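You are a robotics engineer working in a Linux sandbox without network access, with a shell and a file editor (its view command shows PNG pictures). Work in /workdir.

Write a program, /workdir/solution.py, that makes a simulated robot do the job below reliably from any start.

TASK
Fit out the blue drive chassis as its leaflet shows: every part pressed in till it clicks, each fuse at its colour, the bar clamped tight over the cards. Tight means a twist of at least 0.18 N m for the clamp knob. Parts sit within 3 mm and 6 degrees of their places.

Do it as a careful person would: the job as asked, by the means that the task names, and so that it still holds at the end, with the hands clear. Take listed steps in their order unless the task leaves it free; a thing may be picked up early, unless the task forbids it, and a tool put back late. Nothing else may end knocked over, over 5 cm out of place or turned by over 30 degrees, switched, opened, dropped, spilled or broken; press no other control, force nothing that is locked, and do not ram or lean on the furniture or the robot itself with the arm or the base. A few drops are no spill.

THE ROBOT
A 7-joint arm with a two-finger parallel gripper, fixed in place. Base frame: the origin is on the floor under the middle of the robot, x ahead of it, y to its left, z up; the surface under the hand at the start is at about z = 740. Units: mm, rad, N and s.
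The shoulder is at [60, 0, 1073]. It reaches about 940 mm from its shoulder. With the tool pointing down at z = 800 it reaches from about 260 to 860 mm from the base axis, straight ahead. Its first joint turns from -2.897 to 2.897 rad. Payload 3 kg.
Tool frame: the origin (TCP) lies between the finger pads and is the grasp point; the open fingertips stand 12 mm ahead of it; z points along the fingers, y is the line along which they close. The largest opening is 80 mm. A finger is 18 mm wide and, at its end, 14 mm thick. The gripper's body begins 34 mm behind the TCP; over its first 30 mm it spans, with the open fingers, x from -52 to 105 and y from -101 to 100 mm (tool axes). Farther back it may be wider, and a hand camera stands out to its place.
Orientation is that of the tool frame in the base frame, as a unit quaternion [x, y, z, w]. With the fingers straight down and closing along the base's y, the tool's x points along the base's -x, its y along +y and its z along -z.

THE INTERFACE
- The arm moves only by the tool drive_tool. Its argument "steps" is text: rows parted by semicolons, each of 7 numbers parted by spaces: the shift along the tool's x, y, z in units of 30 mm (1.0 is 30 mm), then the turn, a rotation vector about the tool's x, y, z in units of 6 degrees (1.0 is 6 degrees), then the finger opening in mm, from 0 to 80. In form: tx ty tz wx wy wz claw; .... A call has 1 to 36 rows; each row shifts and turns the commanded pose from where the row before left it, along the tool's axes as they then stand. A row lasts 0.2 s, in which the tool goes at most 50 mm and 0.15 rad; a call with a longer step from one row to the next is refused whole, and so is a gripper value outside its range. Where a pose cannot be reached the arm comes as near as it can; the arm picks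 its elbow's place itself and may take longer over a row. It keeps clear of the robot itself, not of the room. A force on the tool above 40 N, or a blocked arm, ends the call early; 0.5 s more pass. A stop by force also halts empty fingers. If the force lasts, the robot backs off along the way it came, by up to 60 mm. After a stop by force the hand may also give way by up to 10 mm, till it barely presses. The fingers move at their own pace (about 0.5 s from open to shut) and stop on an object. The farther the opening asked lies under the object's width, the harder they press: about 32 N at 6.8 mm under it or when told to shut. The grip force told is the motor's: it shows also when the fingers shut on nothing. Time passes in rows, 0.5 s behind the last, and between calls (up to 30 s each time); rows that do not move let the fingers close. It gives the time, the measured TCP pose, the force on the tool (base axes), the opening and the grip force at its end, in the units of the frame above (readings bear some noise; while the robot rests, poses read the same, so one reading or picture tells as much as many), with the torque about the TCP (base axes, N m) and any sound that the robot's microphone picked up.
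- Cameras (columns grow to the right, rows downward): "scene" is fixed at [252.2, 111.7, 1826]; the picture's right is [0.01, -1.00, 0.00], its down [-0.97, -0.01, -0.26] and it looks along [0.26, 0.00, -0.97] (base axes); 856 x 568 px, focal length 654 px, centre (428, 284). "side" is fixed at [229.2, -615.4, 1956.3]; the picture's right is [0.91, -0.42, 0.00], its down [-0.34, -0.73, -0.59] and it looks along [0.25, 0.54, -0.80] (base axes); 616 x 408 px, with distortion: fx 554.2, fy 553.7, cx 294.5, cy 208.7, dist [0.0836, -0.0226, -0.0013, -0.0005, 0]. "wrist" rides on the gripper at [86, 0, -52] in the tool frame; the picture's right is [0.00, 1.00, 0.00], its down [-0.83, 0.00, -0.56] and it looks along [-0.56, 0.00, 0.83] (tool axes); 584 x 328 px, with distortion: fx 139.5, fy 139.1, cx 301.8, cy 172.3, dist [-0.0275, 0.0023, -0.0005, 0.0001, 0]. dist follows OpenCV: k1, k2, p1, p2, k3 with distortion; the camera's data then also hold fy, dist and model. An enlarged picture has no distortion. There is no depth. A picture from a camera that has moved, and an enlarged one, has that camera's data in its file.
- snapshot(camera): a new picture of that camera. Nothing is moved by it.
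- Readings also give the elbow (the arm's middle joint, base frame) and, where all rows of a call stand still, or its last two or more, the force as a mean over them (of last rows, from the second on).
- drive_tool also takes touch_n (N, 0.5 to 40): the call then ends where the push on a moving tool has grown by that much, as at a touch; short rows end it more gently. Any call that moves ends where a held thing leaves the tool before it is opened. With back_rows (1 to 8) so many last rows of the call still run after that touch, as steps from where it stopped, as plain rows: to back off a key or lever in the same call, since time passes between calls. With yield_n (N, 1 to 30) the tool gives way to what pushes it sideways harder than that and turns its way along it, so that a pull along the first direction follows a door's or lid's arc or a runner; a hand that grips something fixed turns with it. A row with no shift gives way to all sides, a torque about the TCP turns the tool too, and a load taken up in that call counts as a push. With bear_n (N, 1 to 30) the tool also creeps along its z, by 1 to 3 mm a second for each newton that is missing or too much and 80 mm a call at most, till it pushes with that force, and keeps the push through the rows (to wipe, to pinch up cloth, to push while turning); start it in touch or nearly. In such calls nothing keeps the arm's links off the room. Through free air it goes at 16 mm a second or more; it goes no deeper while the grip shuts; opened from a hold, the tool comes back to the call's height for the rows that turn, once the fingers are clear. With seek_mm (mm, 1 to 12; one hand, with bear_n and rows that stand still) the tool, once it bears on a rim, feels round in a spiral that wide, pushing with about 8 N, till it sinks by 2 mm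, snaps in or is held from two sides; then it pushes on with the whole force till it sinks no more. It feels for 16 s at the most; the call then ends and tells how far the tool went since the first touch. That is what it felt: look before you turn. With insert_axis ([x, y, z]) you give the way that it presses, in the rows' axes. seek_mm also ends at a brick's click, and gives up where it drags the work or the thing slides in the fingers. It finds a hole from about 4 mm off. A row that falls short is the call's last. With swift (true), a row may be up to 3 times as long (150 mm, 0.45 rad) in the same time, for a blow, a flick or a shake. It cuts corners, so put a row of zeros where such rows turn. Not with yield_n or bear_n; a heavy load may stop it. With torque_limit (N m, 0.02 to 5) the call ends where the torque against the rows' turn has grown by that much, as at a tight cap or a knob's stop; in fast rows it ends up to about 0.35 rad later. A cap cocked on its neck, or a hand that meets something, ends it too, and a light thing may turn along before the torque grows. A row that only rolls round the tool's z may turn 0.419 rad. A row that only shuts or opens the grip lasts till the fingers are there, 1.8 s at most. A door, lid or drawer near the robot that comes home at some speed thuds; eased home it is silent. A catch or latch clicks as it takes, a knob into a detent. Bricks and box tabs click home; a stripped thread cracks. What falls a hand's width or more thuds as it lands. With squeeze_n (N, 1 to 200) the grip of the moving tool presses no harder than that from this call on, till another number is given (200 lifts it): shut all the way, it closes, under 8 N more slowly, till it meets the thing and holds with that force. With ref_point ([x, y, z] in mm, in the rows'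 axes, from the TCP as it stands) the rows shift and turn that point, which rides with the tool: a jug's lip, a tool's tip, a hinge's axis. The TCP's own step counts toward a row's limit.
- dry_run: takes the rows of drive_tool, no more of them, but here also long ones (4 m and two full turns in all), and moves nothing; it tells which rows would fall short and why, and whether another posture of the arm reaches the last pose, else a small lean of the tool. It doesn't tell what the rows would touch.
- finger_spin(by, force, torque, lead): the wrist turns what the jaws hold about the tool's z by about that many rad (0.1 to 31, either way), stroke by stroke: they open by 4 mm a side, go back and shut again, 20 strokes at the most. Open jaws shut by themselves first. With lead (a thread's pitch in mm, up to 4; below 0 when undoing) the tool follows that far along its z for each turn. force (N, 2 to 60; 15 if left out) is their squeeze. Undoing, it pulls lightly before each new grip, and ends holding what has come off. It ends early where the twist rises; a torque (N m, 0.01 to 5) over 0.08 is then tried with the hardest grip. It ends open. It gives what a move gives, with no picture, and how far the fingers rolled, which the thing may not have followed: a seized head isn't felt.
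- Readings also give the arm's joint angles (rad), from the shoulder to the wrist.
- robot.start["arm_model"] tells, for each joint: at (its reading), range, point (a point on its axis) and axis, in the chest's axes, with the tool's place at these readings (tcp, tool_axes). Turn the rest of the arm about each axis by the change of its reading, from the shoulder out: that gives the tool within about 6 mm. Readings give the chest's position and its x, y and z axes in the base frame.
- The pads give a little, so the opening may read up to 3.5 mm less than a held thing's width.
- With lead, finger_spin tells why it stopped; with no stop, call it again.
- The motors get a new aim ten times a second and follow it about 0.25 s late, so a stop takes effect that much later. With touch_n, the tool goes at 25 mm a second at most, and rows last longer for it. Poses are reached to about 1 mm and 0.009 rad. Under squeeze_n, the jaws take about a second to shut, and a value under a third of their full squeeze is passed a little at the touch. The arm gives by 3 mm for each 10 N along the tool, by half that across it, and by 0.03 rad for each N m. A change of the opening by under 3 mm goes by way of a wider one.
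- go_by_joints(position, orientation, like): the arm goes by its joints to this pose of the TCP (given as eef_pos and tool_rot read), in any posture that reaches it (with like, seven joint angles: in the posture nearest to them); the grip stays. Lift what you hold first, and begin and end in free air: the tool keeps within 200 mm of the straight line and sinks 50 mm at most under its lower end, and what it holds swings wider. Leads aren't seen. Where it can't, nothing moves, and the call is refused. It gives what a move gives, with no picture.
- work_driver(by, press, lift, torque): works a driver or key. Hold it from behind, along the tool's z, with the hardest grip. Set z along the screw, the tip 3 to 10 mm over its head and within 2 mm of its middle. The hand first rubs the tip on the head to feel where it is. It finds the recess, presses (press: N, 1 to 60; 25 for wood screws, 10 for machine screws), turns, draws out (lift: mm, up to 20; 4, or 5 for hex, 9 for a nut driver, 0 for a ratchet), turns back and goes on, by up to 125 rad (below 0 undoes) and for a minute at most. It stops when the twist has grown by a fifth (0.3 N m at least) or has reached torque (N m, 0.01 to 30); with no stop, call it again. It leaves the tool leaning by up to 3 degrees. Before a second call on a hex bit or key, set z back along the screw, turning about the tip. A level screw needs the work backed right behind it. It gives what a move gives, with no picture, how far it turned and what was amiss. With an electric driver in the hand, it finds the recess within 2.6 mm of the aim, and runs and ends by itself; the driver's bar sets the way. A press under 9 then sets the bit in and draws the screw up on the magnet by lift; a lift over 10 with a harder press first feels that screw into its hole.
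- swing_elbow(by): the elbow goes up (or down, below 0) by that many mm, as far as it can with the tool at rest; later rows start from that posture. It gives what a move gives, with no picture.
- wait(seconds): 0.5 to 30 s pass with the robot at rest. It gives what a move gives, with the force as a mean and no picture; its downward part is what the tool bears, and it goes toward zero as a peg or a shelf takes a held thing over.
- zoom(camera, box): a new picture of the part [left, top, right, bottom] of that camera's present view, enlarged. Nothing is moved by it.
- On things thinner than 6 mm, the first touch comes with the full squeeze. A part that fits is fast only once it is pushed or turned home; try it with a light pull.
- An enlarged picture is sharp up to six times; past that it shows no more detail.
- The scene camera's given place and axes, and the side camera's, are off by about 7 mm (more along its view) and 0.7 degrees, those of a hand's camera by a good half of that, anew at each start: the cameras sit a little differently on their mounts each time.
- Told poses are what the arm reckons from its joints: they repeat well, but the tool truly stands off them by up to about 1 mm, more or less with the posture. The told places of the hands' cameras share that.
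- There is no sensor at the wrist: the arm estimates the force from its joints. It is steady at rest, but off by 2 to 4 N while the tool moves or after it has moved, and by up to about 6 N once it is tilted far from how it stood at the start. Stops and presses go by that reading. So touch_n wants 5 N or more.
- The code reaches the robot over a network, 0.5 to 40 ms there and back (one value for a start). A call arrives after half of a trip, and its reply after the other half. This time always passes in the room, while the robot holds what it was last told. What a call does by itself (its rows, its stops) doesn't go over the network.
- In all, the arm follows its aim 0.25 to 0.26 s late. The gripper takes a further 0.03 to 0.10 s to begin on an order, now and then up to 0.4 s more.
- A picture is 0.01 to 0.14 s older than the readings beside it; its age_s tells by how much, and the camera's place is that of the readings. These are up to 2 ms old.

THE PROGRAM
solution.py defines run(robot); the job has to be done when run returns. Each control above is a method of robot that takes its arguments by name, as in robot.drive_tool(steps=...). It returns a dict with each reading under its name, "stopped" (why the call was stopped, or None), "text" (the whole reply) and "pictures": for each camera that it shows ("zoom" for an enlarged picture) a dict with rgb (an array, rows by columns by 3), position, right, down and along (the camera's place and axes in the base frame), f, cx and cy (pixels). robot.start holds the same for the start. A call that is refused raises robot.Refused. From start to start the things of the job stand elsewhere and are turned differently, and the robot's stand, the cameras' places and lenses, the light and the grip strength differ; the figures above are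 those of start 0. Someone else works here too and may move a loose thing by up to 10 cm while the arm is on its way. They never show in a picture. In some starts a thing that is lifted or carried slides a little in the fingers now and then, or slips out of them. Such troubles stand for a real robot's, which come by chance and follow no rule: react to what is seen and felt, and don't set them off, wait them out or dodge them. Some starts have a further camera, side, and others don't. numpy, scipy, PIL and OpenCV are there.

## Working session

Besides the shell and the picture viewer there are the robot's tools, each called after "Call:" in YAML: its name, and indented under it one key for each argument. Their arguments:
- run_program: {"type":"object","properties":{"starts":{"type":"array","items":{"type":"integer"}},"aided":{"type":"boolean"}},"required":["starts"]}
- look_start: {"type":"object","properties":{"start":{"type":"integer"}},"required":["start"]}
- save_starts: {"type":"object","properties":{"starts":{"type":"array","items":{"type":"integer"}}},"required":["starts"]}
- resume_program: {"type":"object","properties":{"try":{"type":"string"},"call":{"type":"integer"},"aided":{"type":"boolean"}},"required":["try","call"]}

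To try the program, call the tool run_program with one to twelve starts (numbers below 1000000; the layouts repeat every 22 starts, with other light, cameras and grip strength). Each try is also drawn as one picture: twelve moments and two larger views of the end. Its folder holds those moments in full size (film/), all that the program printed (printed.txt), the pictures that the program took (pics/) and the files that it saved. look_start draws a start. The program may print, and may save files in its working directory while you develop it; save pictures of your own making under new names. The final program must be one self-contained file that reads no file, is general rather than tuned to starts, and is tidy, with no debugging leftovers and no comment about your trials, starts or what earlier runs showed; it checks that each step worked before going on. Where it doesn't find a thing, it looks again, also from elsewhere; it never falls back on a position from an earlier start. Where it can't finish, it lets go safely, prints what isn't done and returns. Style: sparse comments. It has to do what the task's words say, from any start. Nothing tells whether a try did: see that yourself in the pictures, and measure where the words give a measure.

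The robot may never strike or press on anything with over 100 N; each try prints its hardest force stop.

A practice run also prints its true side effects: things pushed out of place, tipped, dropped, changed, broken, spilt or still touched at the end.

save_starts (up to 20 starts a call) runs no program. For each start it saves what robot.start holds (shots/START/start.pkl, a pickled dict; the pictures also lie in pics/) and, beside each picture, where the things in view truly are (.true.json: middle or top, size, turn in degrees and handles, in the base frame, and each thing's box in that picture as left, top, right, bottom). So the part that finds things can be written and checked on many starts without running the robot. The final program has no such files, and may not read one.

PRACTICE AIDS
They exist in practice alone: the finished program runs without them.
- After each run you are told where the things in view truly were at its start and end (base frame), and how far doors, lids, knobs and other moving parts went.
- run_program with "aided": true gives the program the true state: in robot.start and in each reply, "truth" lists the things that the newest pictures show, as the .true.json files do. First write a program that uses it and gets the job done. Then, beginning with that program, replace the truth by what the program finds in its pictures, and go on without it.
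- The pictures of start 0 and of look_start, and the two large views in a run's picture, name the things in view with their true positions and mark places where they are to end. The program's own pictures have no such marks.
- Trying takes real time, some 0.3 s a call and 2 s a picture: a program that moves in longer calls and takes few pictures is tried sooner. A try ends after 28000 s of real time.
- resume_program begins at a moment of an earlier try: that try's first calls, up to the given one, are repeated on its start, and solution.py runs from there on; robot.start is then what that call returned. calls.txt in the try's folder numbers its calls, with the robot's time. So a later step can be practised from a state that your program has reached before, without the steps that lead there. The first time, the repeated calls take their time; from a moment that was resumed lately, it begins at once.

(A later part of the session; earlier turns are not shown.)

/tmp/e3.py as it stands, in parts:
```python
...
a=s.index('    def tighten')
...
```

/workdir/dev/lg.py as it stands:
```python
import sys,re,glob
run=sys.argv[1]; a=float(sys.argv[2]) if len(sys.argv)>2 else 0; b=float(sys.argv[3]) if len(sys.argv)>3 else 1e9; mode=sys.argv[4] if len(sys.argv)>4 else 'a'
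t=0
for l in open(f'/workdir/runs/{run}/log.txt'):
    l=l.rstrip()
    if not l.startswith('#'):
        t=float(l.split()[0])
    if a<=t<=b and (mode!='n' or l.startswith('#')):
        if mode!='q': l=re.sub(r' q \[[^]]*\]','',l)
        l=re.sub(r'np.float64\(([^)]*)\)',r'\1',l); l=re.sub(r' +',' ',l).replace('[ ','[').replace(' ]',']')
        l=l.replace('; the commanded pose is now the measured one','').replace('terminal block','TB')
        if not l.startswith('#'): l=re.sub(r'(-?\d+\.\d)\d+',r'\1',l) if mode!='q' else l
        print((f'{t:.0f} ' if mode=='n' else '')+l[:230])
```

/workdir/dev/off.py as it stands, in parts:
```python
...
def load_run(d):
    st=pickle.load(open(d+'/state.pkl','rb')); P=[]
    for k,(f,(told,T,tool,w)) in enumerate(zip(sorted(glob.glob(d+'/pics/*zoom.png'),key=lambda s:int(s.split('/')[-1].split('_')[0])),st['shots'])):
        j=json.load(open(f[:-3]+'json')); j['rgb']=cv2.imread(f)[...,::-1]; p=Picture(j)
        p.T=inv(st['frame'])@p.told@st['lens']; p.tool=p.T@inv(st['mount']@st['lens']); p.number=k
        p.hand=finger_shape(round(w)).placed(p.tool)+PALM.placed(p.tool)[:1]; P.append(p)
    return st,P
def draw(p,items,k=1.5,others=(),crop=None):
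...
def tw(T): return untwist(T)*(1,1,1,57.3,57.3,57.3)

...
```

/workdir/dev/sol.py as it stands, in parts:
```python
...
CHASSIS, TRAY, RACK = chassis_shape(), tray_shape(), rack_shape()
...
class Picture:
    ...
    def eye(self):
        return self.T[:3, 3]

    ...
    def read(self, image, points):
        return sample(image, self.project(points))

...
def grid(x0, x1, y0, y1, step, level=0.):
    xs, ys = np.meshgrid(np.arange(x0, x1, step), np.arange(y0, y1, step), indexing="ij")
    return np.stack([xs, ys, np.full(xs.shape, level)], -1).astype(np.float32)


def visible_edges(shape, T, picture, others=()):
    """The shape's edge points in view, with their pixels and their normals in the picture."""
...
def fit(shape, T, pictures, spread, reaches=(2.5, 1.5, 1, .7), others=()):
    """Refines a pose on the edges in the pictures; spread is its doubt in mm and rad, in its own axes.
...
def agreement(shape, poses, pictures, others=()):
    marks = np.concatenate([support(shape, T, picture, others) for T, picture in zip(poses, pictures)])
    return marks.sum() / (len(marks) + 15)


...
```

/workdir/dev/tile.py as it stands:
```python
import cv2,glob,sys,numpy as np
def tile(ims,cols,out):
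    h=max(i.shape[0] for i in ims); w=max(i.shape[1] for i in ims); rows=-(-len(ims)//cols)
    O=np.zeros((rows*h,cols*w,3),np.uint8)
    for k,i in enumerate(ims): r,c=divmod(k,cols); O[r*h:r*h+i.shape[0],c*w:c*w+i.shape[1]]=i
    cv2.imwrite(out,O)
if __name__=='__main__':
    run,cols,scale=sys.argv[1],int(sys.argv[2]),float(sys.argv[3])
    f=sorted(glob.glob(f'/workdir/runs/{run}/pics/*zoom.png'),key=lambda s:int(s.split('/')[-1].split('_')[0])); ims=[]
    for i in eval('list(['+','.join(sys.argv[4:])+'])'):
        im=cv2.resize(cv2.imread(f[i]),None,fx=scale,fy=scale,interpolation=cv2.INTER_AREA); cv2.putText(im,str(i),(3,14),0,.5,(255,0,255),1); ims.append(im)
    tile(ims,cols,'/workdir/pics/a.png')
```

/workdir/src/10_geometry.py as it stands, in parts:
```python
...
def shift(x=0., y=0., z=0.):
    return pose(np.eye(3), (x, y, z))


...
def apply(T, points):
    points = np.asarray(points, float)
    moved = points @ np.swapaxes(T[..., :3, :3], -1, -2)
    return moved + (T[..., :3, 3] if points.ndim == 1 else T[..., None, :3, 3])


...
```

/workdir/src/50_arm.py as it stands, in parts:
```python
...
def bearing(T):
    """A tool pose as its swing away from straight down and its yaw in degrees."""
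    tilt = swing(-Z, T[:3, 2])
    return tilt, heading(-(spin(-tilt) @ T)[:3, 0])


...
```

View /workdir/pics/a.png

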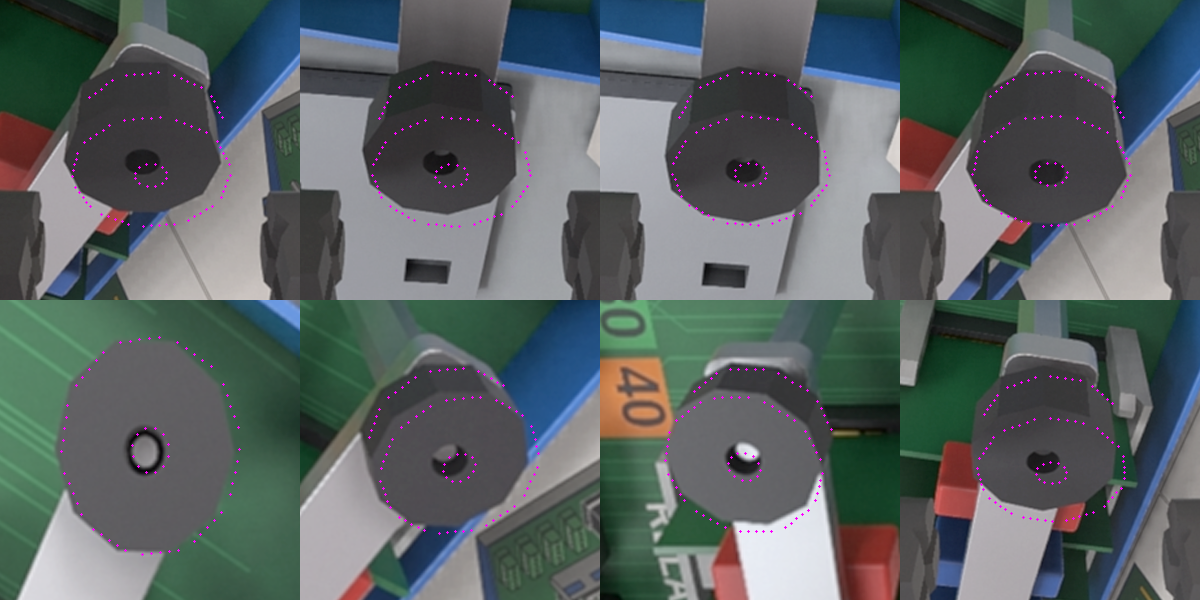

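```bash
cd /workdir; python3 dev/lg.py 019_start42 0 3000 n | grep "# chassis\|# frame\|# view\|seen\|pushed\|sought\|DONE" | cut -c1-150; python3 dev/lg.py 019_start42 1230 1482 n | cut -c1-150
```

```text
5 # chassis 37301.01 [0. 5. 15. 0. 0. 0.02]
5 # view [1.69 4.02 -1.96 0.5 -0.3 -0.02] 0.77
9 # view [2.28 -6.61 -0.26 -0.31 -0.15 -0.01] 0.8
14 # view [-0.16 1.82 0.15 0.02 -0.18 -0.02] 0.81
16 # view [0.36 -0.29 0.54 0.1 -0.09 -0.01] 0.8
18 # view [0.11 0.48 -0.06 0.01 -0. -0.] 0.79
22 # view [0.32 -0.08 -0.08 0.14 -0.17 0.08] 0.83
24 # frame [710.54 75.15 741.97 0.04 -0.09 0.02] lens [-2.37 5.23 -1.69 0.08 -0.3 -0.25] aside 0.85
195 # chassis [0.14 -0.01 -0.28 0.09 -0.08 0.02] 0.76
199 # pushed to 1.12 False
201 # sought to -0.78 True
203 # DONE main card 63.54
220 # chassis [0.07 0.05 -0.36 0.07 -0.05 -0.01] 0.75
229 # pushed to 1.38 False
232 # sought to -0.37 True
234 # DONE axis card 66.83
250 # chassis [-0.02 -0.29 -0.18 0.05 -0.05 -0.04] 0.76
258 # pushed to 5.04 True
261 # DONE axis card 69.43
278 # chassis [-0.13 -0.42 -0.32 0.03 -0.05 -0.01] 0.77
282 # pushed to 0.96 True
284 # DONE axis card 74.31
302 # chassis [-0.2 -0.23 -0.02 0.03 -0.05 -0.03] 0.78
311 # pushed to 0.81 True
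313 # DONE axis card 78.73
392 # chassis [-0.23 0.01 -0.15 0.04 -0.01 -0.02] 0.78
399 # pushed to 0.55 True
402 # DONE yellow fuse 87.41
425 # chassis [-0.11 0.06 -0.17 0.06 -0.04 0.03] 0.78
431 # pushed to 0.75 True
434 # DONE green fuse 90.9
604 # chassis [-0.11 -0.18 -0.09 0.05 -0.08 0.05] 0.8
612 # pushed to 9.78 False
615 # sought to 1.2 True
618 # DONE orange fuse 107.81
640 # chassis [-0.39 -0.39 -0.24 0.05 -0.06 0.02] 0.83
648 # pushed to 4.75 False
656 # sought to 1.23 True
659 # DONE relay 115.58
764 # chassis [-0.39 -0.53 0.34 0.03 -0.06 0.05] 0.79
768 # pushed to 2.15 False
777 # sought to -4.24 True
779 # DONE relay 138.43
803 # chassis [-0.61 -0.68 0.01 0.04 -0.06 0.01] 0.84
805 # pushed to 6.98 False
807 # seen 141 TB [-0.17 -0.64 1.02 -0.02 0.13 0.2] 0.88
812 # DONE TB 143.46
831 # chassis [-0.6 -0.58 0.1 0.01 -0.04 0.02] 0.82
838 # pushed to 7.37 False
841 # seen 145 TB [-0.23 -0.6 1.07 -0.01 -0.09 -0.03] 0.9
845 # DONE TB 147.86
893 # chassis [0.26 0.08 -0.57 0.02 -0. 0.07] 0.55
899 # pushed to 8.8 False
907 # sought to 0.19 True
909 # DONE TB 154.25
1212 # chassis [0.38 -0.82 -0.43 0.03 -0.01 0.03] 0.47
1214 # pushed to 7.15 False
1216 # seen 204 TB [-0.13 -0.92 0.04 0.05 0.28 -0.03] 0.56
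1222 # DONE TB 205.15
1238 # chassis [0.85 -0.89 0.28 -0.03 -0.1 -0.04] 0.59
1244 # pushed to 17.2 False
1250 # sought to -3.87 False
1252 # seen 208 bar [-0. 0.42 -2.08 0.01 -0.04 0.06] 0.49
1252 # DONE bar 206.86
1272 # chassis [-0.37 -1.06 -0.35 -0.02 0.01 -0.02] 0.6
1276 # pushed to 11.73 False
1283 # sought to 4.84 False
1285 # seen 212 knob [-0.23 -0.82 2.15 -0.28 -0.24 0.04] 0.8
1482 # seen 213 knob [0.09 0.16 -0.58 -0.02 -0. 0.01] 0.17
1880 # chassis [-0.48 -0.64 -0.19 0.03 0. -0.04] 0.63
1886 # pushed to 11.44 False
1891 # sought to 4.91 False
1893 # seen 276 knob [-0.34 -0.37 2.3 -0.08 -0.25 0.1] 0.83
2089 # seen 277 knob [0.01 0.09 -0.49 0.02 -0.02 -0.01] 0.14
2187 # seen 289 knob [-0.43 0.02 -0.72 0.1 0.07 0.02] 0.62
2187 # DONE knob 280.77
2258 # seen 294 knob [-0.51 -0.13 -0.52 -0.16 -0.06 -0.08] 0.7
2258 # DONE knob 284.55
1232 # deliver 0.0 True [41.5 0. 108.4] 0.0 0.26
1238 # chassis [0.85 -0.89 0.28 -0.03 -0.1 -0.04] 0.59
1244 # pushed to 17.2 False
1250 # sought to -3.87 False
1252 # seen 208 bar [-0. 0.42 -2.08 0.01 -0.04 0.06] 0.49
1252 # DONE bar 206.86
1252 # plan knob [46.25 220.95 10.81] cost 0.09 home True tilt 0.37 opening 39.6 [0. -0. -1.]
1262 # sight 209 knob [-2.56 1.61 0.01 -0.34 0.02 -0.01] 82 0.59
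1268 # in hand 210 knob [0.07 0. 0.65 -0.38 1.63 -0.] merit 0.64 moved 1.13
1268 # deliver 0.04 True [41.5 112.2 125.3] 0.0 1.87
1272 # in hand 211 knob [0. 0.02 0.08 0. 0.36 -0.01] merit 0.69 moved 0.19
1272 # chassis [-0.37 -1.06 -0.35 -0.02 0.01 -0.02] 0.6
1276 # pushed to 11.73 False
1283 # sought to 4.84 False
1285 # seen 212 knob [-0.23 -0.82 2.15 -0.28 -0.24 0.04] 0.8
1285 # stroke plan 0 156 96 0.42
1300 # stroke [26.5, 26.5, 26.5] [-0.18, 0.08, 0.19] None
1313 # stroke [28.3, 28.3, 28.3] [0.11, -0.12, 0.12] None
1325 # stroke [26.5, 26.5, 26.5] [0.07, -0.15, 0.32] None
1339 # stroke [28.3, 28.3, 28.3] [0.12, -0.25, 0.12] None
1352 # stroke [26.5, 26.5, 26.5] [0.13, -0.13, 0.23] None
1364 # stroke [28.3, 28.3, 28.3] [0.09, 0.04, 0.16] None
1377 # stroke [26.5, 26.5, 26.5] [-0.09, 0.01, 0.11] None
1390 # stroke [28.3, 28.3, 28.3] [-0.01, -0.12, 0.14] None
1402 # stroke [26.5, 26.5, 26.5] [-0.2, 0.12, 0.22] None
1415 # stroke [28.3, 28.3, 28.3] [-0.06, 0.14, 0.03] None
1428 # stroke [26.5, 26.5, 26.5] [0.11, -0.18, 0.23] None
1440 # stroke [28.3, 28.3, 28.3] [-0.16, 0.16, 0.14] None
1453 # stroke [26.5, 26.5, 26.5] [0.04, 0.18, 0.15] None
1465 # stroke [28.3, 28.1, 26.5] [0.13, -0.06, 0.4] None
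1478 # stroke [28.3, 26.5, 27.8] [0.14, -0.01, 0.46] None
1482 # seen 213 knob [0.09 0.16 -0.58 -0.02 -0. 0.01] 0.17
```

```bash
cd /workdir/dev; cat > v_c.py <<'EOF'
from off import *
import sys
st,P=load_run('/workdir/runs/'+sys.argv[1])
for k in eval(sys.argv[2]):
    p=P[k]
    if len(visible_edges(CHASSIS,np.eye(4),p)[0])<80: continue
    T,_=fit(CHASSIS,np.eye(4),[p],(3,3,3,.005,.005,.005),(4,3,2,1.2,.8,.6))
    print(k,p.eye.round(),'yaw %.0f'%bearing(p.tool)[1],tw(T),'%.2f %.2f'%(agreement(CHASSIS,[np.eye(4)],[p]),agreement(CHASSIS,[T],[p])),len(visible_edges(CHASSIS,np.eye(4),p)[0]))
EOF
python3 v_c.py 019_start42 "list(range(0,6))+list(range(138,160))+list(range(200,222))+list(range(270,len(P)))"; cd ..; python3 dev/lg.py 019_start1 0 3000 n 2>/dev/null; python3 dev/lg.py 018_start1 0 3000 n | grep "# chassis" | cut -c1-100
```

```text
0 [-191.   -1.  333.] yaw -0 [ 0.01  0.35  0.11  0.09 -0.12  0.  ] 0.73 0.76 2135
1 [ -70. -194.  250.] yaw 90 [ 0.15  0.1  -0.33 -0.14 -0.02 -0.01] 0.78 0.79 1352
2 [-137.  -83.  228.] yaw 0 [-0.07  0.03 -0.34  0.03 -0.14  0.  ] 0.70 0.80 1189
3 [-209.   -2.  215.] yaw 0 [ 0.13 -0.17  0.15  0.06 -0.14  0.04] 0.75 0.79 1289
4 [-137.   80.  235.] yaw -0 [-0.11  0.11  0.19  0.15 -0.01  0.04] 0.77 0.78 1205
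5 [-101.  158.  254.] yaw -70 [ 0.12  0.07  0.01  0.1  -0.29  0.1 ] 0.78 0.82 1331
140 [-141.  -50.  120.] yaw 1 [-0.54 -0.68  0.04  0.05 -0.15  0.03] 0.38 0.68 797
141 [-143.  -51.  125.] yaw 0 [-0.59 -0.44 -0.2   0.08 -0.14  0.06] 0.38 0.65 455
144 [-145. -104.  103.] yaw -0 [-0.58 -0.58  0.11 -0.01 -0.12  0.04] 0.41 0.67 488
145 [-146. -103.  119.] yaw 0 [-0.55 -0.55  0.06  0.03 -0.11  0.02] 0.39 0.70 424
148 [-237. -290.   66.] yaw 90 [-0.57  0.8  -1.01 -0.19  0.14  0.07] 0.28 0.48 619
154 [-139.  -76.  126.] yaw -0 [ 0.92 -0.94 -2.23 -0.06  0.06  0.  ] 0.36 0.50 790
203 [-138. -131.  127.] yaw -0 [ 0.81 -0.95 -2.11  0.01  0.1   0.07] 0.28 0.44 551
204 [-138. -132.  127.] yaw -0 [-1.11 -0.59  0.45 -0.02  0.01  0.1 ] 0.29 0.47 327
205 [-154.   87.  106.] yaw -86 [-0.02  0.79 -0.27  0.09 -0.02  0.21] 0.25 0.32 407
206 [-157.   88.  117.] yaw -86 [ 0.81 -0.82 -1.44 -0.18  0.03  0.03] 0.35 0.37 607
207 [ 45. -82. 206.] yaw 90 [-0.78 -0.15 -2.71 -0.22  0.12  0.04] 0.32 0.46 1300
208 [ 43. -85. 183.] yaw 90 [ 0.63 -1.53  0.36 -0.31 -0.5   0.03] 0.28 0.41 1256
211 [-43. 111. 202.] yaw 0 [ 0.29 -0.82 -1.43 -0.02 -0.02 -0.05] 0.08 0.20 442
212 [-48. 110. 204.] yaw 0 [-0.98 -0.89 -1.88 -0.11  0.04  0.  ] 0.07 0.27 367
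213 [ -1. 185. 202.] yaw -61 [-1.05  1.19  1.48 -0.16 -0.24  0.01] 0.30 0.44 860
214 [ 47. 109. 352.] yaw -60 [-0.66 -0.34 -2.54 -0.12 -0.13  0.04] 0.36 0.63 816
215 [-66. 172. 316.] yaw -60 [-0.66 -0.52 -2.14 -0.07 -0.1   0.01] 0.29 0.53 1169
216 [102. 218. 316.] yaw -91 [-0.74 -0.43 -2.77 -0.14 -0.09  0.09] 0.28 0.56 1532
217 [ 23. 199. 207.] yaw -79 [ 0.32  2.15  0.4  -0.04 -0.09  0.13] 0.27 0.38 1277
218 [ 46. 112. 366.] yaw -90 [-0.75 -0.41 -2.2  -0.23 -0.18  0.  ] 0.35 0.68 838
219 [-22. 220. 330.] yaw -90 [0.23 0.95 1.83 0.04 0.23 0.09] 0.30 0.45 1545
220 [103. 220. 330.] yaw -90 [-0.65 -0.35 -3.01 -0.09 -0.1   0.08] 0.27 0.55 1633
221 [ 60.  27. 208.] yaw 101 [ 1.38 -2.21 -0.13 -0.    0.07 -0.02] 0.27 0.61 394
270 [ 47. 109. 366.] yaw -60 [-0.65 -0.46 -2.6  -0.09 -0.15  0.04] 0.35 0.65 880
271 [-67. 172. 329.] yaw -60 [-1.83  0.58  4.09  0.04 -0.48 -0.02] 0.29 0.50 1198
272 [101. 218. 331.] yaw -90 [-0.81 -0.52 -2.75 -0.18 -0.08  0.09] 0.31 0.56 1638
275 [ -43. -114.  203.] yaw -0 [ 3.67 -0.55  1.37 -0.    0.03  0.02] 0.10 0.32 449
276 [ -46. -115.  204.] yaw -0 [-0.39 -0.68 -0.44  0.04 -0.05  0.05] 0.14 0.26 365
277 [ 32. -28. 202.] yaw -85 [ 0.35  0.39 -0.77  0.08 -0.02  0.  ] 0.27 0.72 257
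278 [  45. -114.  352.] yaw -90 [ 0.81 -0.29  1.91 -0.05  0.02  0.03] 0.34 0.59 725
279 [-22.  -5. 316.] yaw -90 [ 0.07  1.51  1.52 -0.02 -0.03 -0.04] 0.29 0.59 487
280 [102.  -7. 316.] yaw -90 [-1.18 -0.27 -2.95  0.01 -0.08  0.02] 0.20 0.63 543
281 [ -44. -102.  208.] yaw -7 [1.05 0.22 2.15 0.03 0.04 0.03] 0.19 0.36 366
282 [  50. -115.  366.] yaw -30 [ 1.78 -0.42 -2.08  0.16  0.14  0.06] 0.28 0.65 635
283 [-66. -54. 330.] yaw -30 [ 1.   -0.27 -0.32  0.07  0.14 -0.  ] 0.37 0.56 456
284 [ -16. -221.  330.] yaw 30 [ 1.64 -0.41 -2.41  0.08  0.12  0.06] 0.23 0.52 1155
285 [ 128. -113.  209.] yaw 178 [ 0.14 -0.31 -0.16 -0.07 -0.11  0.01] 0.29 0.34 896
286 [  45. -109.  354.] yaw 150 [ 0.01 -0.01  0.31 -0.02 -0.17  0.1 ] 0.59 0.60 748
287 [  41. -233.  317.] yaw 120 [ 0.   -0.32 -0.19 -0.04 -0.1   0.02] 0.50 0.53 1526
288 [ -81. -115.  317.] yaw 30 [ 0.15  0.07 -0.06  0.05 -0.05  0.02] 0.48 0.49 914
289 [ 31. -28. 204.] yaw -84 [-0.53  0.35  0.06  0.05 -0.09 -0.11] 0.47 0.61 262
290 [120. 162. 208.] yaw -150 [-0.25  0.14 -0.1  -0.25 -0.14  0.08] 0.29 0.38 1147
291 [ 45. 110. 354.] yaw -90 [ 0.17  0.45  0.13 -0.15 -0.26 -0.  ] 0.43 0.69 837
292 [-24. 218. 318.] yaw -90 [ 0.04  0.53  0.55 -0.06 -0.32  0.02] 0.45 0.53 1484
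293 [-65.  48. 318.] yaw -0 [-0.22  0.22  0.38  0.03 -0.01  0.01] 0.51 0.55 657
294 [ -1. 185. 203.] yaw -60 [-0.2   0.42 -0.21  0.04 -0.33  0.01] 0.29 0.41 862
6 # chassis 37007.47 [0. -17.5 15. 0. 0. 0.02]
191 # chassis [-0.31 0.61 0.02 -0.01 -0.05 -0.01] 0.83
233 # chassis [0.04 0.48 -0.07 -0.02 -0.06 -0.01] 0.82
268 # chassis [-0.26 0.19 0.09 -0.04 -0.06 -0.01] 0.8
306 # chassis [-0.19 0.22 -0.23 -0.06 -0.05 0.] 0.82
342 # chassis [0.05 0.4 -0.33 -0.05 -0.06 -0.02] 0.84
401 # chassis [-0.37 0.42 0.17 0.04 -0.01 0.03] 0.8
432 # chassis [-0.45 0.4 -0.03 0.01 -0.03 0.05] 0.83
549 # chassis [-0.19 0.34 -0.16 -0.03 -0.05 0.04] 0.84
578 # chassis [-0.19 0.37 0.01 -0.04 -0.02 0.03] 0.85
620 # chassis [-0.34 0.29 -0.25 -0.07 -0.03 0.] 0.87
649 # chassis [-0.08 0.25 -0.28 -0.06 -0.05 -0.02] 0.88
683 # chassis [0.05 0.25 -0.32 -0.07 0.01 -0.01] 0.81
704 # chassis [-0.09 0.19 -0.14 -0.08 -0.05 -0.02] 0.87
730 # chassis [-0.09 0.08 -0.17 -0.04 -0. 0.02] 0.83
756 # chassis [-0.15 -0.3 0.13 -0. -0.02 -0.01] 0.72
791 # chassis [-0.23 0.7 0.04 -0.02 -0. 0.04] 0.62
1038 # chassis [-0.09 0.19 0. 0. 0. 0.01] 0.66
```

```bash
cd /workdir; python3 dev/lg.py 019_start42 845 912 a | cut -c1-200
```

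```text
845.3 [-56.3 -101.9 69.4] tilt [0.1 -0.0] yaw 0.4 err [0.1 -0.2 0.0] F [0.3, 0.0, -2.5] Tz 0.1 w 0.0 18.3
# DONE TB 147.86
# plan TB [159.92 -272.79 18.86] cost 12.41 home False tilt 25.52 opening 25.0 [-1.57 0. -1.3]
847.6 [-56.4 -101.8 99.7] tilt [0.1 -0.0] yaw 0.3 err [0.1 -0.1 -0.7] F [0.0, 0.7, -1.1] Tz 0.0 w 0.0 18.8
851.0 [158.1 -272.8 59.6] tilt [16.1 -19.5] yaw 40.6 err [-0.2 0.7 -0.8] F [0.4, 1.7, -1.3] Tz 0.0 w 25.1 0.0
# sight 146 TB [0.09 -0.52 -0.02 0.13 -0.09 0.22] 134 0.86
851.9 [159.2 -274.0 46.3] tilt [16.1 -19.5] yaw 40.6 err [0.3 -0.1 -0.1] F [-0.2, 0.0, -1.3] Tz 0.2 w 25.1 0.1
853.2 [159.2 -273.7 26.9] tilt [16.1 -19.5] yaw 40.6 err [0.1 0.3 0.0] F [0.4, 0.2, -1.0] Tz 0.1 w 25.1 0.1
854.3 [159.1 -273.7 26.7] tilt [16.1 -19.5] yaw 40.6 err [0.0 0.3 -0.1] F [0.4, -0.3, -1.0] Tz 0.1 w 12.4 23.0
855.9 [159.3 -273.8 47.5] tilt [16.1 -19.5] yaw 40.6 err [0.3 0.2 -0.5] F [0.3, 0.8, -1.6] Tz 0.2 w 12.4 23.0
# in hand 147 TB [-0.19 0.08 -0.38 -0.01 -0.23 0.04] merit 0.78 moved 0.51
# deliver 10.11 False [-240. -190. 28.] 0.0 24.51
859.9 [-240.1 -191.4 48.8] tilt [24.6 0.1] yaw 90.3 err [-0.2 -0.1 1.4] F [-0.9, 1.4, -0.1] Tz 0.2 w 12.4 22.9
# in hand 148 TB [-0.01 0.05 -0.06 -0.01 0.46 0.01] merit 0.82 moved 0.29
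860.7 [-240.3 -191.5 38.3] tilt [24.9 0.4] yaw 90.2 err [-0.4 -0.2 1.0] F [-0.2, 1.6, -0.2] Tz 0.1 w 12.4 22.6
861.4 [-240.3 -191.6 38.1] tilt [24.9 0.4] yaw 90.2 err [-0.8 -0.5 1.4] F [-0.1, 1.3, -0.4] Tz 0.1 w 12.4 22.7
862.1 [-238.8 -191.7 36.5] tilt [24.9 0.4] yaw 90.2 err [0.3 -0.8 0.3] F [-0.6, 1.2, -1.2] Tz 0.2 w 12.4 23.2
862.9 [-239.8 -190.8 37.3] tilt [24.9 0.4] yaw 90.2 err [-0.0 -0.2 0.7] F [0.2, 1.1, -1.1] Tz 0.2 w 12.4 22.8
864.0 [-239.7 -190.6 26.2] tilt [24.9 0.4] yaw 90.2 err [0.0 -0. 1.6] F [-0.8, 1.0, -0.5] Tz 0.1 w 12.4 22.8
# set down 1.64
865.1 [-239.7 -190.7 25.9] tilt [24.9 0.4] yaw 90.4 err [0.0 -0.1 1.3] F [-0.7, 0.9, -0.8] Tz 0.1 w 23.5 0.1
866.7 [-239.9 -191.0 50.9] tilt [24.9 0.4] yaw 90.2 err [-0.2 -0.3 1.2] F [-1.0, -0.1, -0.8] Tz 0.0 w 23.5 0.1
868.7 [-232.4 -104.3 196.7] tilt [-0.0 0.2] yaw 90.1 err [-0.4 -0.9 0.7] F [0.5, 1.1, -1.3] Tz 0.0 w 79.8 0.1
869.7 [-232.3 -104.4 196.7] tilt [-0.0 0.2] yaw 90.1 err [-0.1 -0.7 0.5] F [1.0, 0.1, -1.6] Tz 0.0 w 79.8 0.0 out of reach, approached as far as the arm can: row 1
871.5 [-301.0 -211.8 159.8] tilt [-0.0 0.2] yaw 90.1 err [0.1 -0.8 0.2] F [-0.1, 1.2, -1.5] Tz 0.1 w 79.8 0.0
872.5 [-301.0 -211.6 159.6] tilt [-0.0 0.2] yaw 90.1 err [0.1 -0.3 -0.0] F [-0.8, 0.7, -1.1] Tz 0.2 w 79.8 0.0 out of reach, approached as far as the arm can: row 1
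875.9 [-260.9 -128.3 160.2] tilt [0.0 0.3] yaw 0.1 err [0.6 -0.3 0.5] F [-0.4, -0.5, -2.1] Tz 0.0 w 79.8 0.0
# confirm TB [-239.95 -189.36 18.75] 1.16
# found TB [-239.14 -190.35 17.7] up [-0. -0.01 1.] yaw 90.35 merit 1.16
# plan TB [-239.14 -190.35 17.7] cost 0.54 home True tilt 0.58 opening 25.0 [-0. 0. 5.6]
879.8 [-261.0 -128.4 160.2] tilt [0.0 0.3] yaw 0.1 err [0.3 -0.2 0.3] F [-0.3, -0.4, -2.0] Tz 0.0 w 79.8 0.1 out of reach, approached as far as the arm can: row 1
883.4 [-240.1 -190.4 55.8] tilt [0.1 -0.4] yaw -89.6 err [-0.7 -0.1 -0.6] F [0.7, 0.1, -0.7] Tz 0.2 w 24.8 0.0
# sight 152 TB [0.65 1.2 -0.16 0.28 -0.07 0.29] 132 0.93
884.2 [-241.2 -189.3 41.7] tilt [-0.1 -0.1] yaw -89.2 err [-0.6 0.3 -0.6] F [0.8, 0.4, -1.1] Tz 0.1 w 24.8 0.0
884.9 [-240.2 -189.6 42.6] tilt [-0.1 -0.1] yaw -89.2 err [-0.1 0.2 -0.0] F [1.0, -0.1, -1.5] Tz 0.1 w 24.8 0.0
885.8 [-240.6 -190.0 32.4] tilt [-0.1 -0.1] yaw -89.2 err [-0.6 -0.1 -0.4] F [1.4, -0.5, -1.5] Tz 0.2 w 24.8 0.1
887.0 [-240.6 -190.0 32.5] tilt [-0.1 -0.1] yaw -89.2 err [-0.6 -0.1 -0.3] F [1.4, -0.1, -1.1] Tz 0.2 w 12.0 22.7
888.5 [-239.9 -189.8 53.9] tilt [-0.2 -0.2] yaw -89.2 err [0.1 0.0 -0.1] F [0.5, 1.9, -2.6] Tz 0.2 w 12.0 23.4
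# in hand 153 TB [-0.06 -0.26 -0.43 0. -0.23 -0.01] merit 0.56 moved 0.58
# deliver -2.71 True [-56.5 -75. 42.] 0.0 0.25
893.3 [-57.1 -74.7 67.8] tilt [-0.0 0.3] yaw -0.0 err [-0.9 -0.0 -0.4] F [0.5, 0.4, -1.2] Tz 0.2 w 12.0 23.4
# in hand 154 TB [-0.01 0.17 -0.78 -0.03 -0.34 -0.04] merit 0.82 moved 0.91
# chassis [0.26 0.08 -0.57 0.02 -0. 0.07] 0.55
894.2 [-56.2 -74.8 56.2] tilt [0.4 0.6] yaw -0.1 err [-0.4 0.0 -0.7] F [0.3, 0.1, -1.4] Tz 0.2 w 12.0 22.5
894.9 [-56.4 -74.5 56.5] tilt [0.4 0.6] yaw -0.0 err [-0.9 0.4 -0.8] F [0.6, 0.4, -1.5] Tz 0.2 w 12.0 22.5
895.7 [-55.7 -75.2 57.6] tilt [0.4 0.6] yaw -0.0 err [-0.6 0.1 -0.] F [0.3, 0.2, -1.0] Tz 0.2 w 12.0 23.6
896.4 [-55.7 -75.2 57.6] tilt [0.4 0.6] yaw -0.0 err [-0.6 0.0 0.4] F [0.2, 0.3, -1.1] Tz 0.2 w 12.0 22.8
897.1 [-55.6 -75.3 56.4] tilt [0.3 0.6] yaw -0.0 err [-0.5 -0.1 -0.3] F [0.7, 0.4, -0.9] Tz 0.2 w 12.0 23.0
897.9 [-55.6 -75.2 56.6] tilt [0.3 0.6] yaw -0.0 err [-0.4 -0.2 -0.5] F [0.6, 0.4, -0.8] Tz 0.1 w 12.0 23.0
898.6 [-55.6 -75.2 54.7] tilt [0.3 0.5] yaw -0.0 err [-0.4 -0.2 1.8] F [0.1, 0.5, 3.4] Tz 0.2 w 12.0 23.1
# pushed to 8.8 False
906.8 [-59.9 -76.1 45.9] tilt [0.3 0.4] yaw -0.1 err [-4.6 -1.0 -6.9] F [1.0, -0.1, -1.7] Tz 0.0 w 12.0 23.3 the tool went since the first touch: [-4.2, -0.8, -8.6] heard: snap stopped in row 2: it sa
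# sought to 0.19 True
907.7 [-59.8 -76. 46.4] tilt [0.3 0.4] yaw -0.1 err [0.1 0.1 0.5] F [0.5, 0.3, -0.1] Tz 0.1 w 14.5 0.2 heard: pop, pop
908.8 [-60.3 -76.1 61.3] tilt [0.3 0.4] yaw -0.1 err [-0.4 -0.0 0.0] F [0.3, -0.3, -1.9] Tz 0.1 w 15.0 0.0
# DONE TB 154.25
# plan TB [47.57 -377.53 6.41] cost 37.85 home False tilt 2.63 opening 42.9 [0. 7. -9.4]
911.8 [-59.1 -75.9 262.2] tilt [0.3 0.4] yaw -0.1 err [0.7 0.2 -0.6] F [0.4, 0.5, -1.7] Tz 0.2 w 15.0 0.1
```

```bash
cd /workdir; grep -o "heard: [a-z, ]*" runs/*/log.txt | sed 's/ stop.*//; s/ the .*//; s/ out .*//' | sort | uniq -c | awk '{$1=$1};1' | grep -v "heard: snap$" ; python3 dev/lg.py 019_start42 795 846 a | cut -c1-200; cd dev; cat > v_k.py <<'EOF'
from off import *
import sys
st,P=load_run('/workdir/runs/019_start42')
ims=[draw(P[k],[(CHASSIS,np.eye(4))],k=1.2) for k in (140,145,154,203)]
h=min(i.shape[0] for i in ims); w=min(i.shape[1] for i in ims); ims=[i[:h,:w] for i in ims]
cv2.imwrite('/workdir/pics/a.png',np.vstack([np.hstack(ims[:2]),np.hstack(ims[2:])]))
EOF
python3 v_k.py
```

```text
1 runs/019_start42/log.txt:heard: pop, pop
795.6 [-242.0 -268.6 49.4] tilt [-0.3 -0.1] yaw 178.8 err [0.3 -0.3 0.5] F [1.3, 0.5, -2.7] Tz 0.1 w 12.2 22.8
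# in hand 139 TB [-1.4 0.13 -1.04 0. 0.05 0.04] merit 0.69 moved 1.76
# deliver -1.14 True [-56.5 -48. 42.] 0.0 0.29
802.7 [-57.8 -47.3 62.7] tilt [0.1 -0.1] yaw 0.6 err [0.2 0.7 0.1] F [0.3, -0.2, -1.9] Tz 0.1 w 12.2 23.1
# in hand 140 TB [0.06 -0.04 -0.17 0.01 0.44 -0.02] merit 0.89 moved 0.38
# chassis [-0.61 -0.68 0.01 0.04 -0.06 0.01] 0.84
803.6 [-59.3 -48.1 52.0] tilt [0.1 -0.9] yaw 0.1 err [-0.7 0.6 -0.3] F [0.9, 0.1, -0.6] Tz 0.2 w 12.2 22.7
804.3 [-58.7 -49.0 52.2] tilt [0.1 -0.8] yaw 0.1 err [-0.5 0.1 -0.3] F [0.8, 0.2, -1.0] Tz 0.2 w 12.2 22.9
805.0 [-58.6 -49.1 48.3] tilt [0.1 -0.8] yaw 0.1 err [-0.4 0.1 -0.0] F [1.2, 0.1, -0.5] Tz 0.2 w 12.2 22.8
# pushed to 6.98 False
806.0 [-58.6 -49. 48.3] tilt [0.1 -0.8] yaw 0.1 err [-0.4 0.2 -0.0] F [0.4, -0.2, -1.2] Tz 0.1 w 15.4 0.0
807.3 [-58.9 -48.9 69.4] tilt [0.1 -0.8] yaw -0.0 err [-0.6 0.3 0.0] F [0.9, -0.8, -3.4] Tz 0.2 w 15.4 0.1
# seen 141 TB [-0.17 -0.64 1.02 -0.02 0.13 0.2] 0.88
808.2 [-58.6 -49.0 86.8] tilt [0.1 -0.9] yaw -0.0 err [-0.3 0.2 -0.1] F [0.6, -1.0, -1.7] Tz 0.2 w 15.4 0.1
809.8 [-56.3 -47.9 66.8] tilt [0.0 0.4] yaw 0.1 err [0.1 0.0 -0.1] F [1.0, 0.1, -1.1] Tz 0.1 w 0.0 16.5
811.1 [-55.9 -47.8 53.8] tilt [-0.0 0.2] yaw -0.0 err [0.4 0.1 4.4] F [-4.6, 0.1, 9.8] Tz 0.2 w 0.0 16.5 heard: snap
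# pressed -0.1 True
812.2 [-56.4 -47.4 69.4] tilt [0.0 0.3] yaw 0.1 err [-0. 0.5 -0.] F [0.4, 0.4, -2.1] Tz 0.1 w 0.0 17.0
# DONE TB 143.46
# plan TB [-11.64 -372.56 18.19] cost 0.32 home True tilt 5.3 opening 25.0 [0.17 0. -7.41]
816.8 [-56.7 -47.6 117.6] tilt [0.0 0.3] yaw 0.1 err [-0.3 0.3 -0.4] F [0.6, 0.2, -1.3] Tz 0.2 w 0.0 17.2
821.3 [-11.3 -371.7 57.1] tilt [-5.1 -0.3] yaw -96.1 err [0.7 0.6 -0.8] F [0.9, -0.1, -0.5] Tz 0.2 w 25.1 0.0
# sight 142 TB [-0.38 0.27 -0. 0.48 0.11 0.23] 134 0.88
822.1 [-11.8 -372.6 44.0] tilt [-5.2 0.1] yaw -95.9 err [0.7 0.0 0.0] F [0.1, -0.1, -1.2] Tz 0.2 w 25.1 0.0
823.6 [-11.5 -372.7 19.2] tilt [-5.2 0.3] yaw -95.9 err [0.4 0. -0.8] F [0.7, -0.2, -1.2] Tz 0.1 w 25.1 0.0
824.8 [-11.5 -372.6 19.2] tilt [-5.2 0.3] yaw -95.5 err [0.4 0.1 -0.8] F [0.9, -0.3, -1.1] Tz 0.1 w 12.7 22.9
826.3 [-11.6 -372.7 40.6] tilt [-5.2 0.1] yaw -95.5 err [0.4 0.0 -0.6] F [0.8, 0.0, -2.0] Tz 0.2 w 12.7 22.7
# in hand 143 TB [-1.19 0.03 -1.2 -0.05 0.42 0.01] merit 0.83 moved 1.82
# deliver 0.02 True [-56.5 -102. 42.] 0.0 5.35
831.1 [-58. -102.8 53.6] tilt [0.1 -5.0] yaw -0.2 err [-0.0 -0.8 0.0] F [0.6, -0.9, -1.3] Tz 0.1 w 12.7 22.6
# in hand 144 TB [0.06 -0.01 -0.07 -0.12 0.02 0.01] merit 0.97 moved 0.11
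# chassis [-0.6 -0.58 0.1 0.01 -0.04 0.02] 0.82
832.0 [-57.9 -103.3 44.1] tilt [0.1 -5.0] yaw -0.2 err [0.5 -0.6 0.6] F [0.2, -0.4, -1.1] Tz 0.1 w 12.7 22.8
832.8 [-59.1 -102.2 43.7] tilt [-0.2 -5.5] yaw 0.3 err [-0.3 0.0 0.6] F [0.2, -0.9, -1.5] Tz 0.1 w 12.7 22.8
833.5 [-58.1 -103.2 42.7] tilt [-0.1 -5.5] yaw 0.3 err [0.2 -0.7 -0.2] F [-0.2, -0.5, -1.3] Tz 0.1 w 12.7 23.1
834.2 [-58.2 -103. 43.8] tilt [-0.2 -5.5] yaw 0.3 err [0.3 -0.8 0.3] F [0.1, -0.3, -1.6] Tz 0.1 w 12.7 22.9
835.0 [-59.0 -102.2 43.7] tilt [-0.2 -5.5] yaw 0.3 err [-0.3 -0.3 0.4] F [0.1, -0.6, -1.2] Tz 0.1 w 12.7 22.9
835.7 [-58.9 -102.3 43.7] tilt [-0.2 -5.5] yaw 0.3 err [-0.5 -0.1 0.6] F [0.0, -0.5, -1.4] Tz 0.1 w 12.7 23.4
836.4 [-58.2 -103. 42.7] tilt [-0.1 -5.5] yaw 0.3 err [-0.0 -0.7 -0.2] F [0.0, -1.0, -1.1] Tz 0.1 w 12.7 23.3
837.1 [-58.3 -103.3 43.8] tilt [-0.2 -5.5] yaw 0.3 err [-0.0 -1.2 0.3] F [-0.3, -0.9, -1.5] Tz 0.0 w 12.7 23.1
837.9 [-58.0 -102.9 39.6] tilt [-0.2 -5.5] yaw 0.3 err [0.2 -0.8 0.3] F [0.1, -1.2, -0.3] Tz 0.1 w 12.7 23.2
# pushed to 7.37 False
839.0 [-58.1 -102.9 39.6] tilt [-0.2 -5.5] yaw 0.3 err [0.1 -0.8 0.3] F [-0.1, -1.2, -0.2] Tz 0.1 w 15.6 0.0
840.8 [-58.2 -101.5 70.3] tilt [-0.1 -5.5] yaw 0.2 err [0. 0.3 0.4] F [0.4, -0.4, -2.1] Tz 0.1 w 15.6 0.0
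# seen 145 TB [-0.23 -0.6 1.07 -0.01 -0.09 -0.03] 0.9
842.1 [-56.3 -102.9 67.1] tilt [0.1 0.0] yaw 0.3 err [0.1 -0.9 0.1] F [-0.4, -0.4, -2.4] Tz 0.1 w 0.0 18.0
842.9 [-56.3 -102.1 66.9] tilt [0.1 -0.0] yaw 0.3 err [0.1 -0.4 0.0] F [0.0, 0.1, -1.8] Tz 0.1 w 0.0 18.3
844.2 [-56. -101.9 53.8] tilt [0.0 -0.0] yaw 0.4 err [0.5 -0.2 4.4] F [-4.4, 0.7, 8.2] Tz 0.1 w 0.0 18.5 heard: snap
# pressed -0.08 True
845.3 [-56.3 -101.9 69.4] tilt [0.1 -0.0] yaw 0.4 err [0.1 -0.2 0.0] F [0.3, 0.0, -2.5] Tz 0.1 w 0.0 18.3
# DONE TB 147.86
# plan TB [159.92 -272.79 18.86] cost 12.41 home False tilt 25.52 opening 25.0 [-1.57 0. -1.3]
```

View /workdir/pics/a.png

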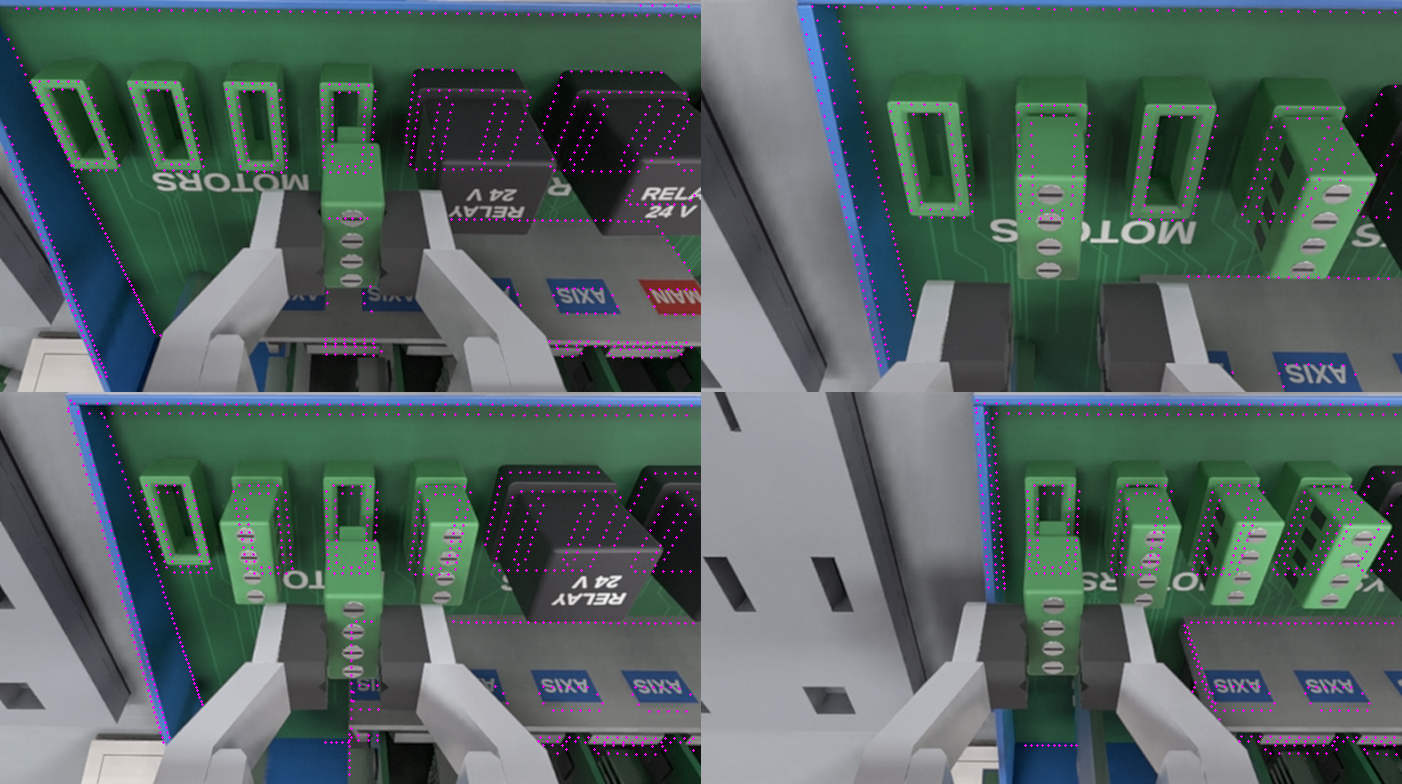

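```bash
cd /workdir/dev; cat > v_k.py <<'EOF'
from off import *
import sys
st,P=load_run('/workdir/runs/019_start42')
ims=[]
for k in (140,144,154,203):
    p=P[k]; g=grid(-25,25,-40,40,.125,9)[...,(2,1,0)]
    ims.append(p.read(p.rgb,apply(p.tool,g))[...,::-1])
for im in ims:
    for y in range(0,400,40): im[y,::4]=(255,0,255)
    for x in range(0,640,40): im[::4,x]=(255,0,255)
cv2.imwrite('/workdir/pics/a.png',np.vstack([np.hstack(ims[:2]),np.hstack(ims[2:])]))
for k in list(range(120,204))+list(range(270,len(P))):
    p=P[k]; out=''
    for name,sh in (('tray',TRAY),('chassis',CHASSIS),('rack',RACK)):
        T0=st['fix'][name]
        if len(visible_edges(sh,T0,p,CHASSIS.solids if name!='chassis' else ())[0])<(120 if name!='chassis' else 500): continue
        c=[fit(sh,T0@shift(z=z),[p],(2,2,2,.002,.002,.003),(2,1.2,.8,.6),CHASSIS.solids if name!='chassis' else ())[0] for z in (0,-2.5)]
        T=max(c,key=lambda T:agreement(sh,[T],[p]))
        out+=f" {name} {(T-T0)[:3,3]} {agreement(sh,[T],[p]):.2f}"
    if out: print(k,p.eye.round(),out)
EOF
python3 v_k.py
```

```text
120 [ -83. -234.  225.]  tray [-0.09 -1.58  0.08] 0.63
121 [-41. -67. 225.]  tray [-0.3  -1.53 -0.07] 0.74
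124 [ -83. -236.  223.]  tray [-0.25 -1.63  0.08] 0.64
125 [-41. -69. 222.]  tray [-0.17 -1.7  -0.07] 0.74
128 [ -83. -236.  223.]  tray [-0.22 -1.61  0.  ] 0.64
129 [-40. -69. 223.]  tray [-0.37 -1.38 -0.23] 0.74
131 [ -21. -128.  125.]  tray [-1.03 -1.59 -0.14] 0.69
133 [ -88. -114.  222.]  tray [-0.64 -1.31  0.25] 0.76
134 [ 80. -66. 222.]  tray [-0.69 -1.21 -0.15] 0.68
136 [ -57. -249.   96.]  chassis [-0.   -0.61 -0.19] 0.62
137 [-165.  -13.  108.]  chassis [-0.41 -0.53  0.35] 0.65
140 [-141.  -50.  120.]  chassis [-0.61 -0.69  0.01] 0.68
144 [-145. -104.  103.]  tray [-0.74 -1.69  0.27] 0.70
148 [-237. -290.   66.]  chassis [-0.84  0.37 -0.58] 0.46
154 [-139.  -76.  126.]  chassis [-1.77 -0.83 -2.26] 0.68
166 [-226. -193.  344.]  tray [-1.72 -1.29 -2.29] 0.91 chassis [-1.6   0.36 -2.33] 0.54 rack [-1.79  0.33 -2.57] 0.73
167 [-395. -285.  290.]  tray [-1.71 -1.12 -1.49] 0.82 chassis [-1.15  0.67 -1.11] 0.57 rack [-1.97  0.05 -1.4 ] 0.78
168 [-330.  -34.  290.]  tray [-2.05 -0.57 -0.71] 0.68 chassis [-1.    0.13 -1.6 ] 0.58
169 [-150.  -33.  290.]  tray [-1.18 -1.18 -1.3 ] 0.68 chassis [-1.74 -0.24 -1.84] 0.69
203 [-138. -131.  127.]  tray [ 1.66 -1.54 -0.94] 0.57 chassis [-1.76 -0.97 -2.11] 0.63
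270 [ 47. 109. 366.]  chassis [-0.69 -0.44 -2.73] 0.65
271 [-67. 172. 329.]  chassis [-0.76 -0.3  -2.13] 0.52
272 [101. 218. 331.]  chassis [-0.88 -0.46 -2.92] 0.55
277 [ 32. -28. 202.]  tray [-1.5  -1.23 -1.68] 0.54
278 [  45. -114.  352.]  chassis [-1.17 -0.69 -2.37] 0.63
279 [-22.  -5. 316.]  tray [-1.39 -0.77 -0.84] 0.75
280 [102.  -7. 316.]  tray [-1.1  -1.33 -2.7 ] 0.68 chassis [-1.18 -0.3  -3.01] 0.63
282 [  50. -115.  366.]  chassis [-0.9  -0.46 -2.55] 0.61
283 [-66. -54. 330.]  tray [-0.81 -1.89 -1.76] 0.65
284 [ -16. -221.  330.]  chassis [-1.21 -0.6  -2.32] 0.49
285 [ 128. -113.  209.]  tray [ 0.01 -1.23  0.67] 0.77 chassis [ 0.33 -0.28 -0.05] 0.34
286 [  45. -109.  354.]  chassis [-0.08 -0.    0.36] 0.60
287 [  41. -233.  317.]  chassis [-0.03 -0.26 -0.26] 0.53
288 [ -81. -115.  317.]  chassis [ 0.11  0.06 -0.01] 0.49
289 [ 31. -28. 204.]  tray [-0.67 -0.84 -0.09] 0.51
290 [120. 162. 208.]  chassis [-0.41  0.21 -0.43] 0.37
291 [ 45. 110. 354.]  chassis [ 0.11  0.52 -0.36] 0.69
292 [-24. 218. 318.]  chassis [-0.02  0.56  0.4 ] 0.52
293 [-65.  48. 318.]  chassis [-0.24  0.21  0.42] 0.55
294 [ -1. 185. 203.]  chassis [-0.39  0.61  0.04] 0.40
```

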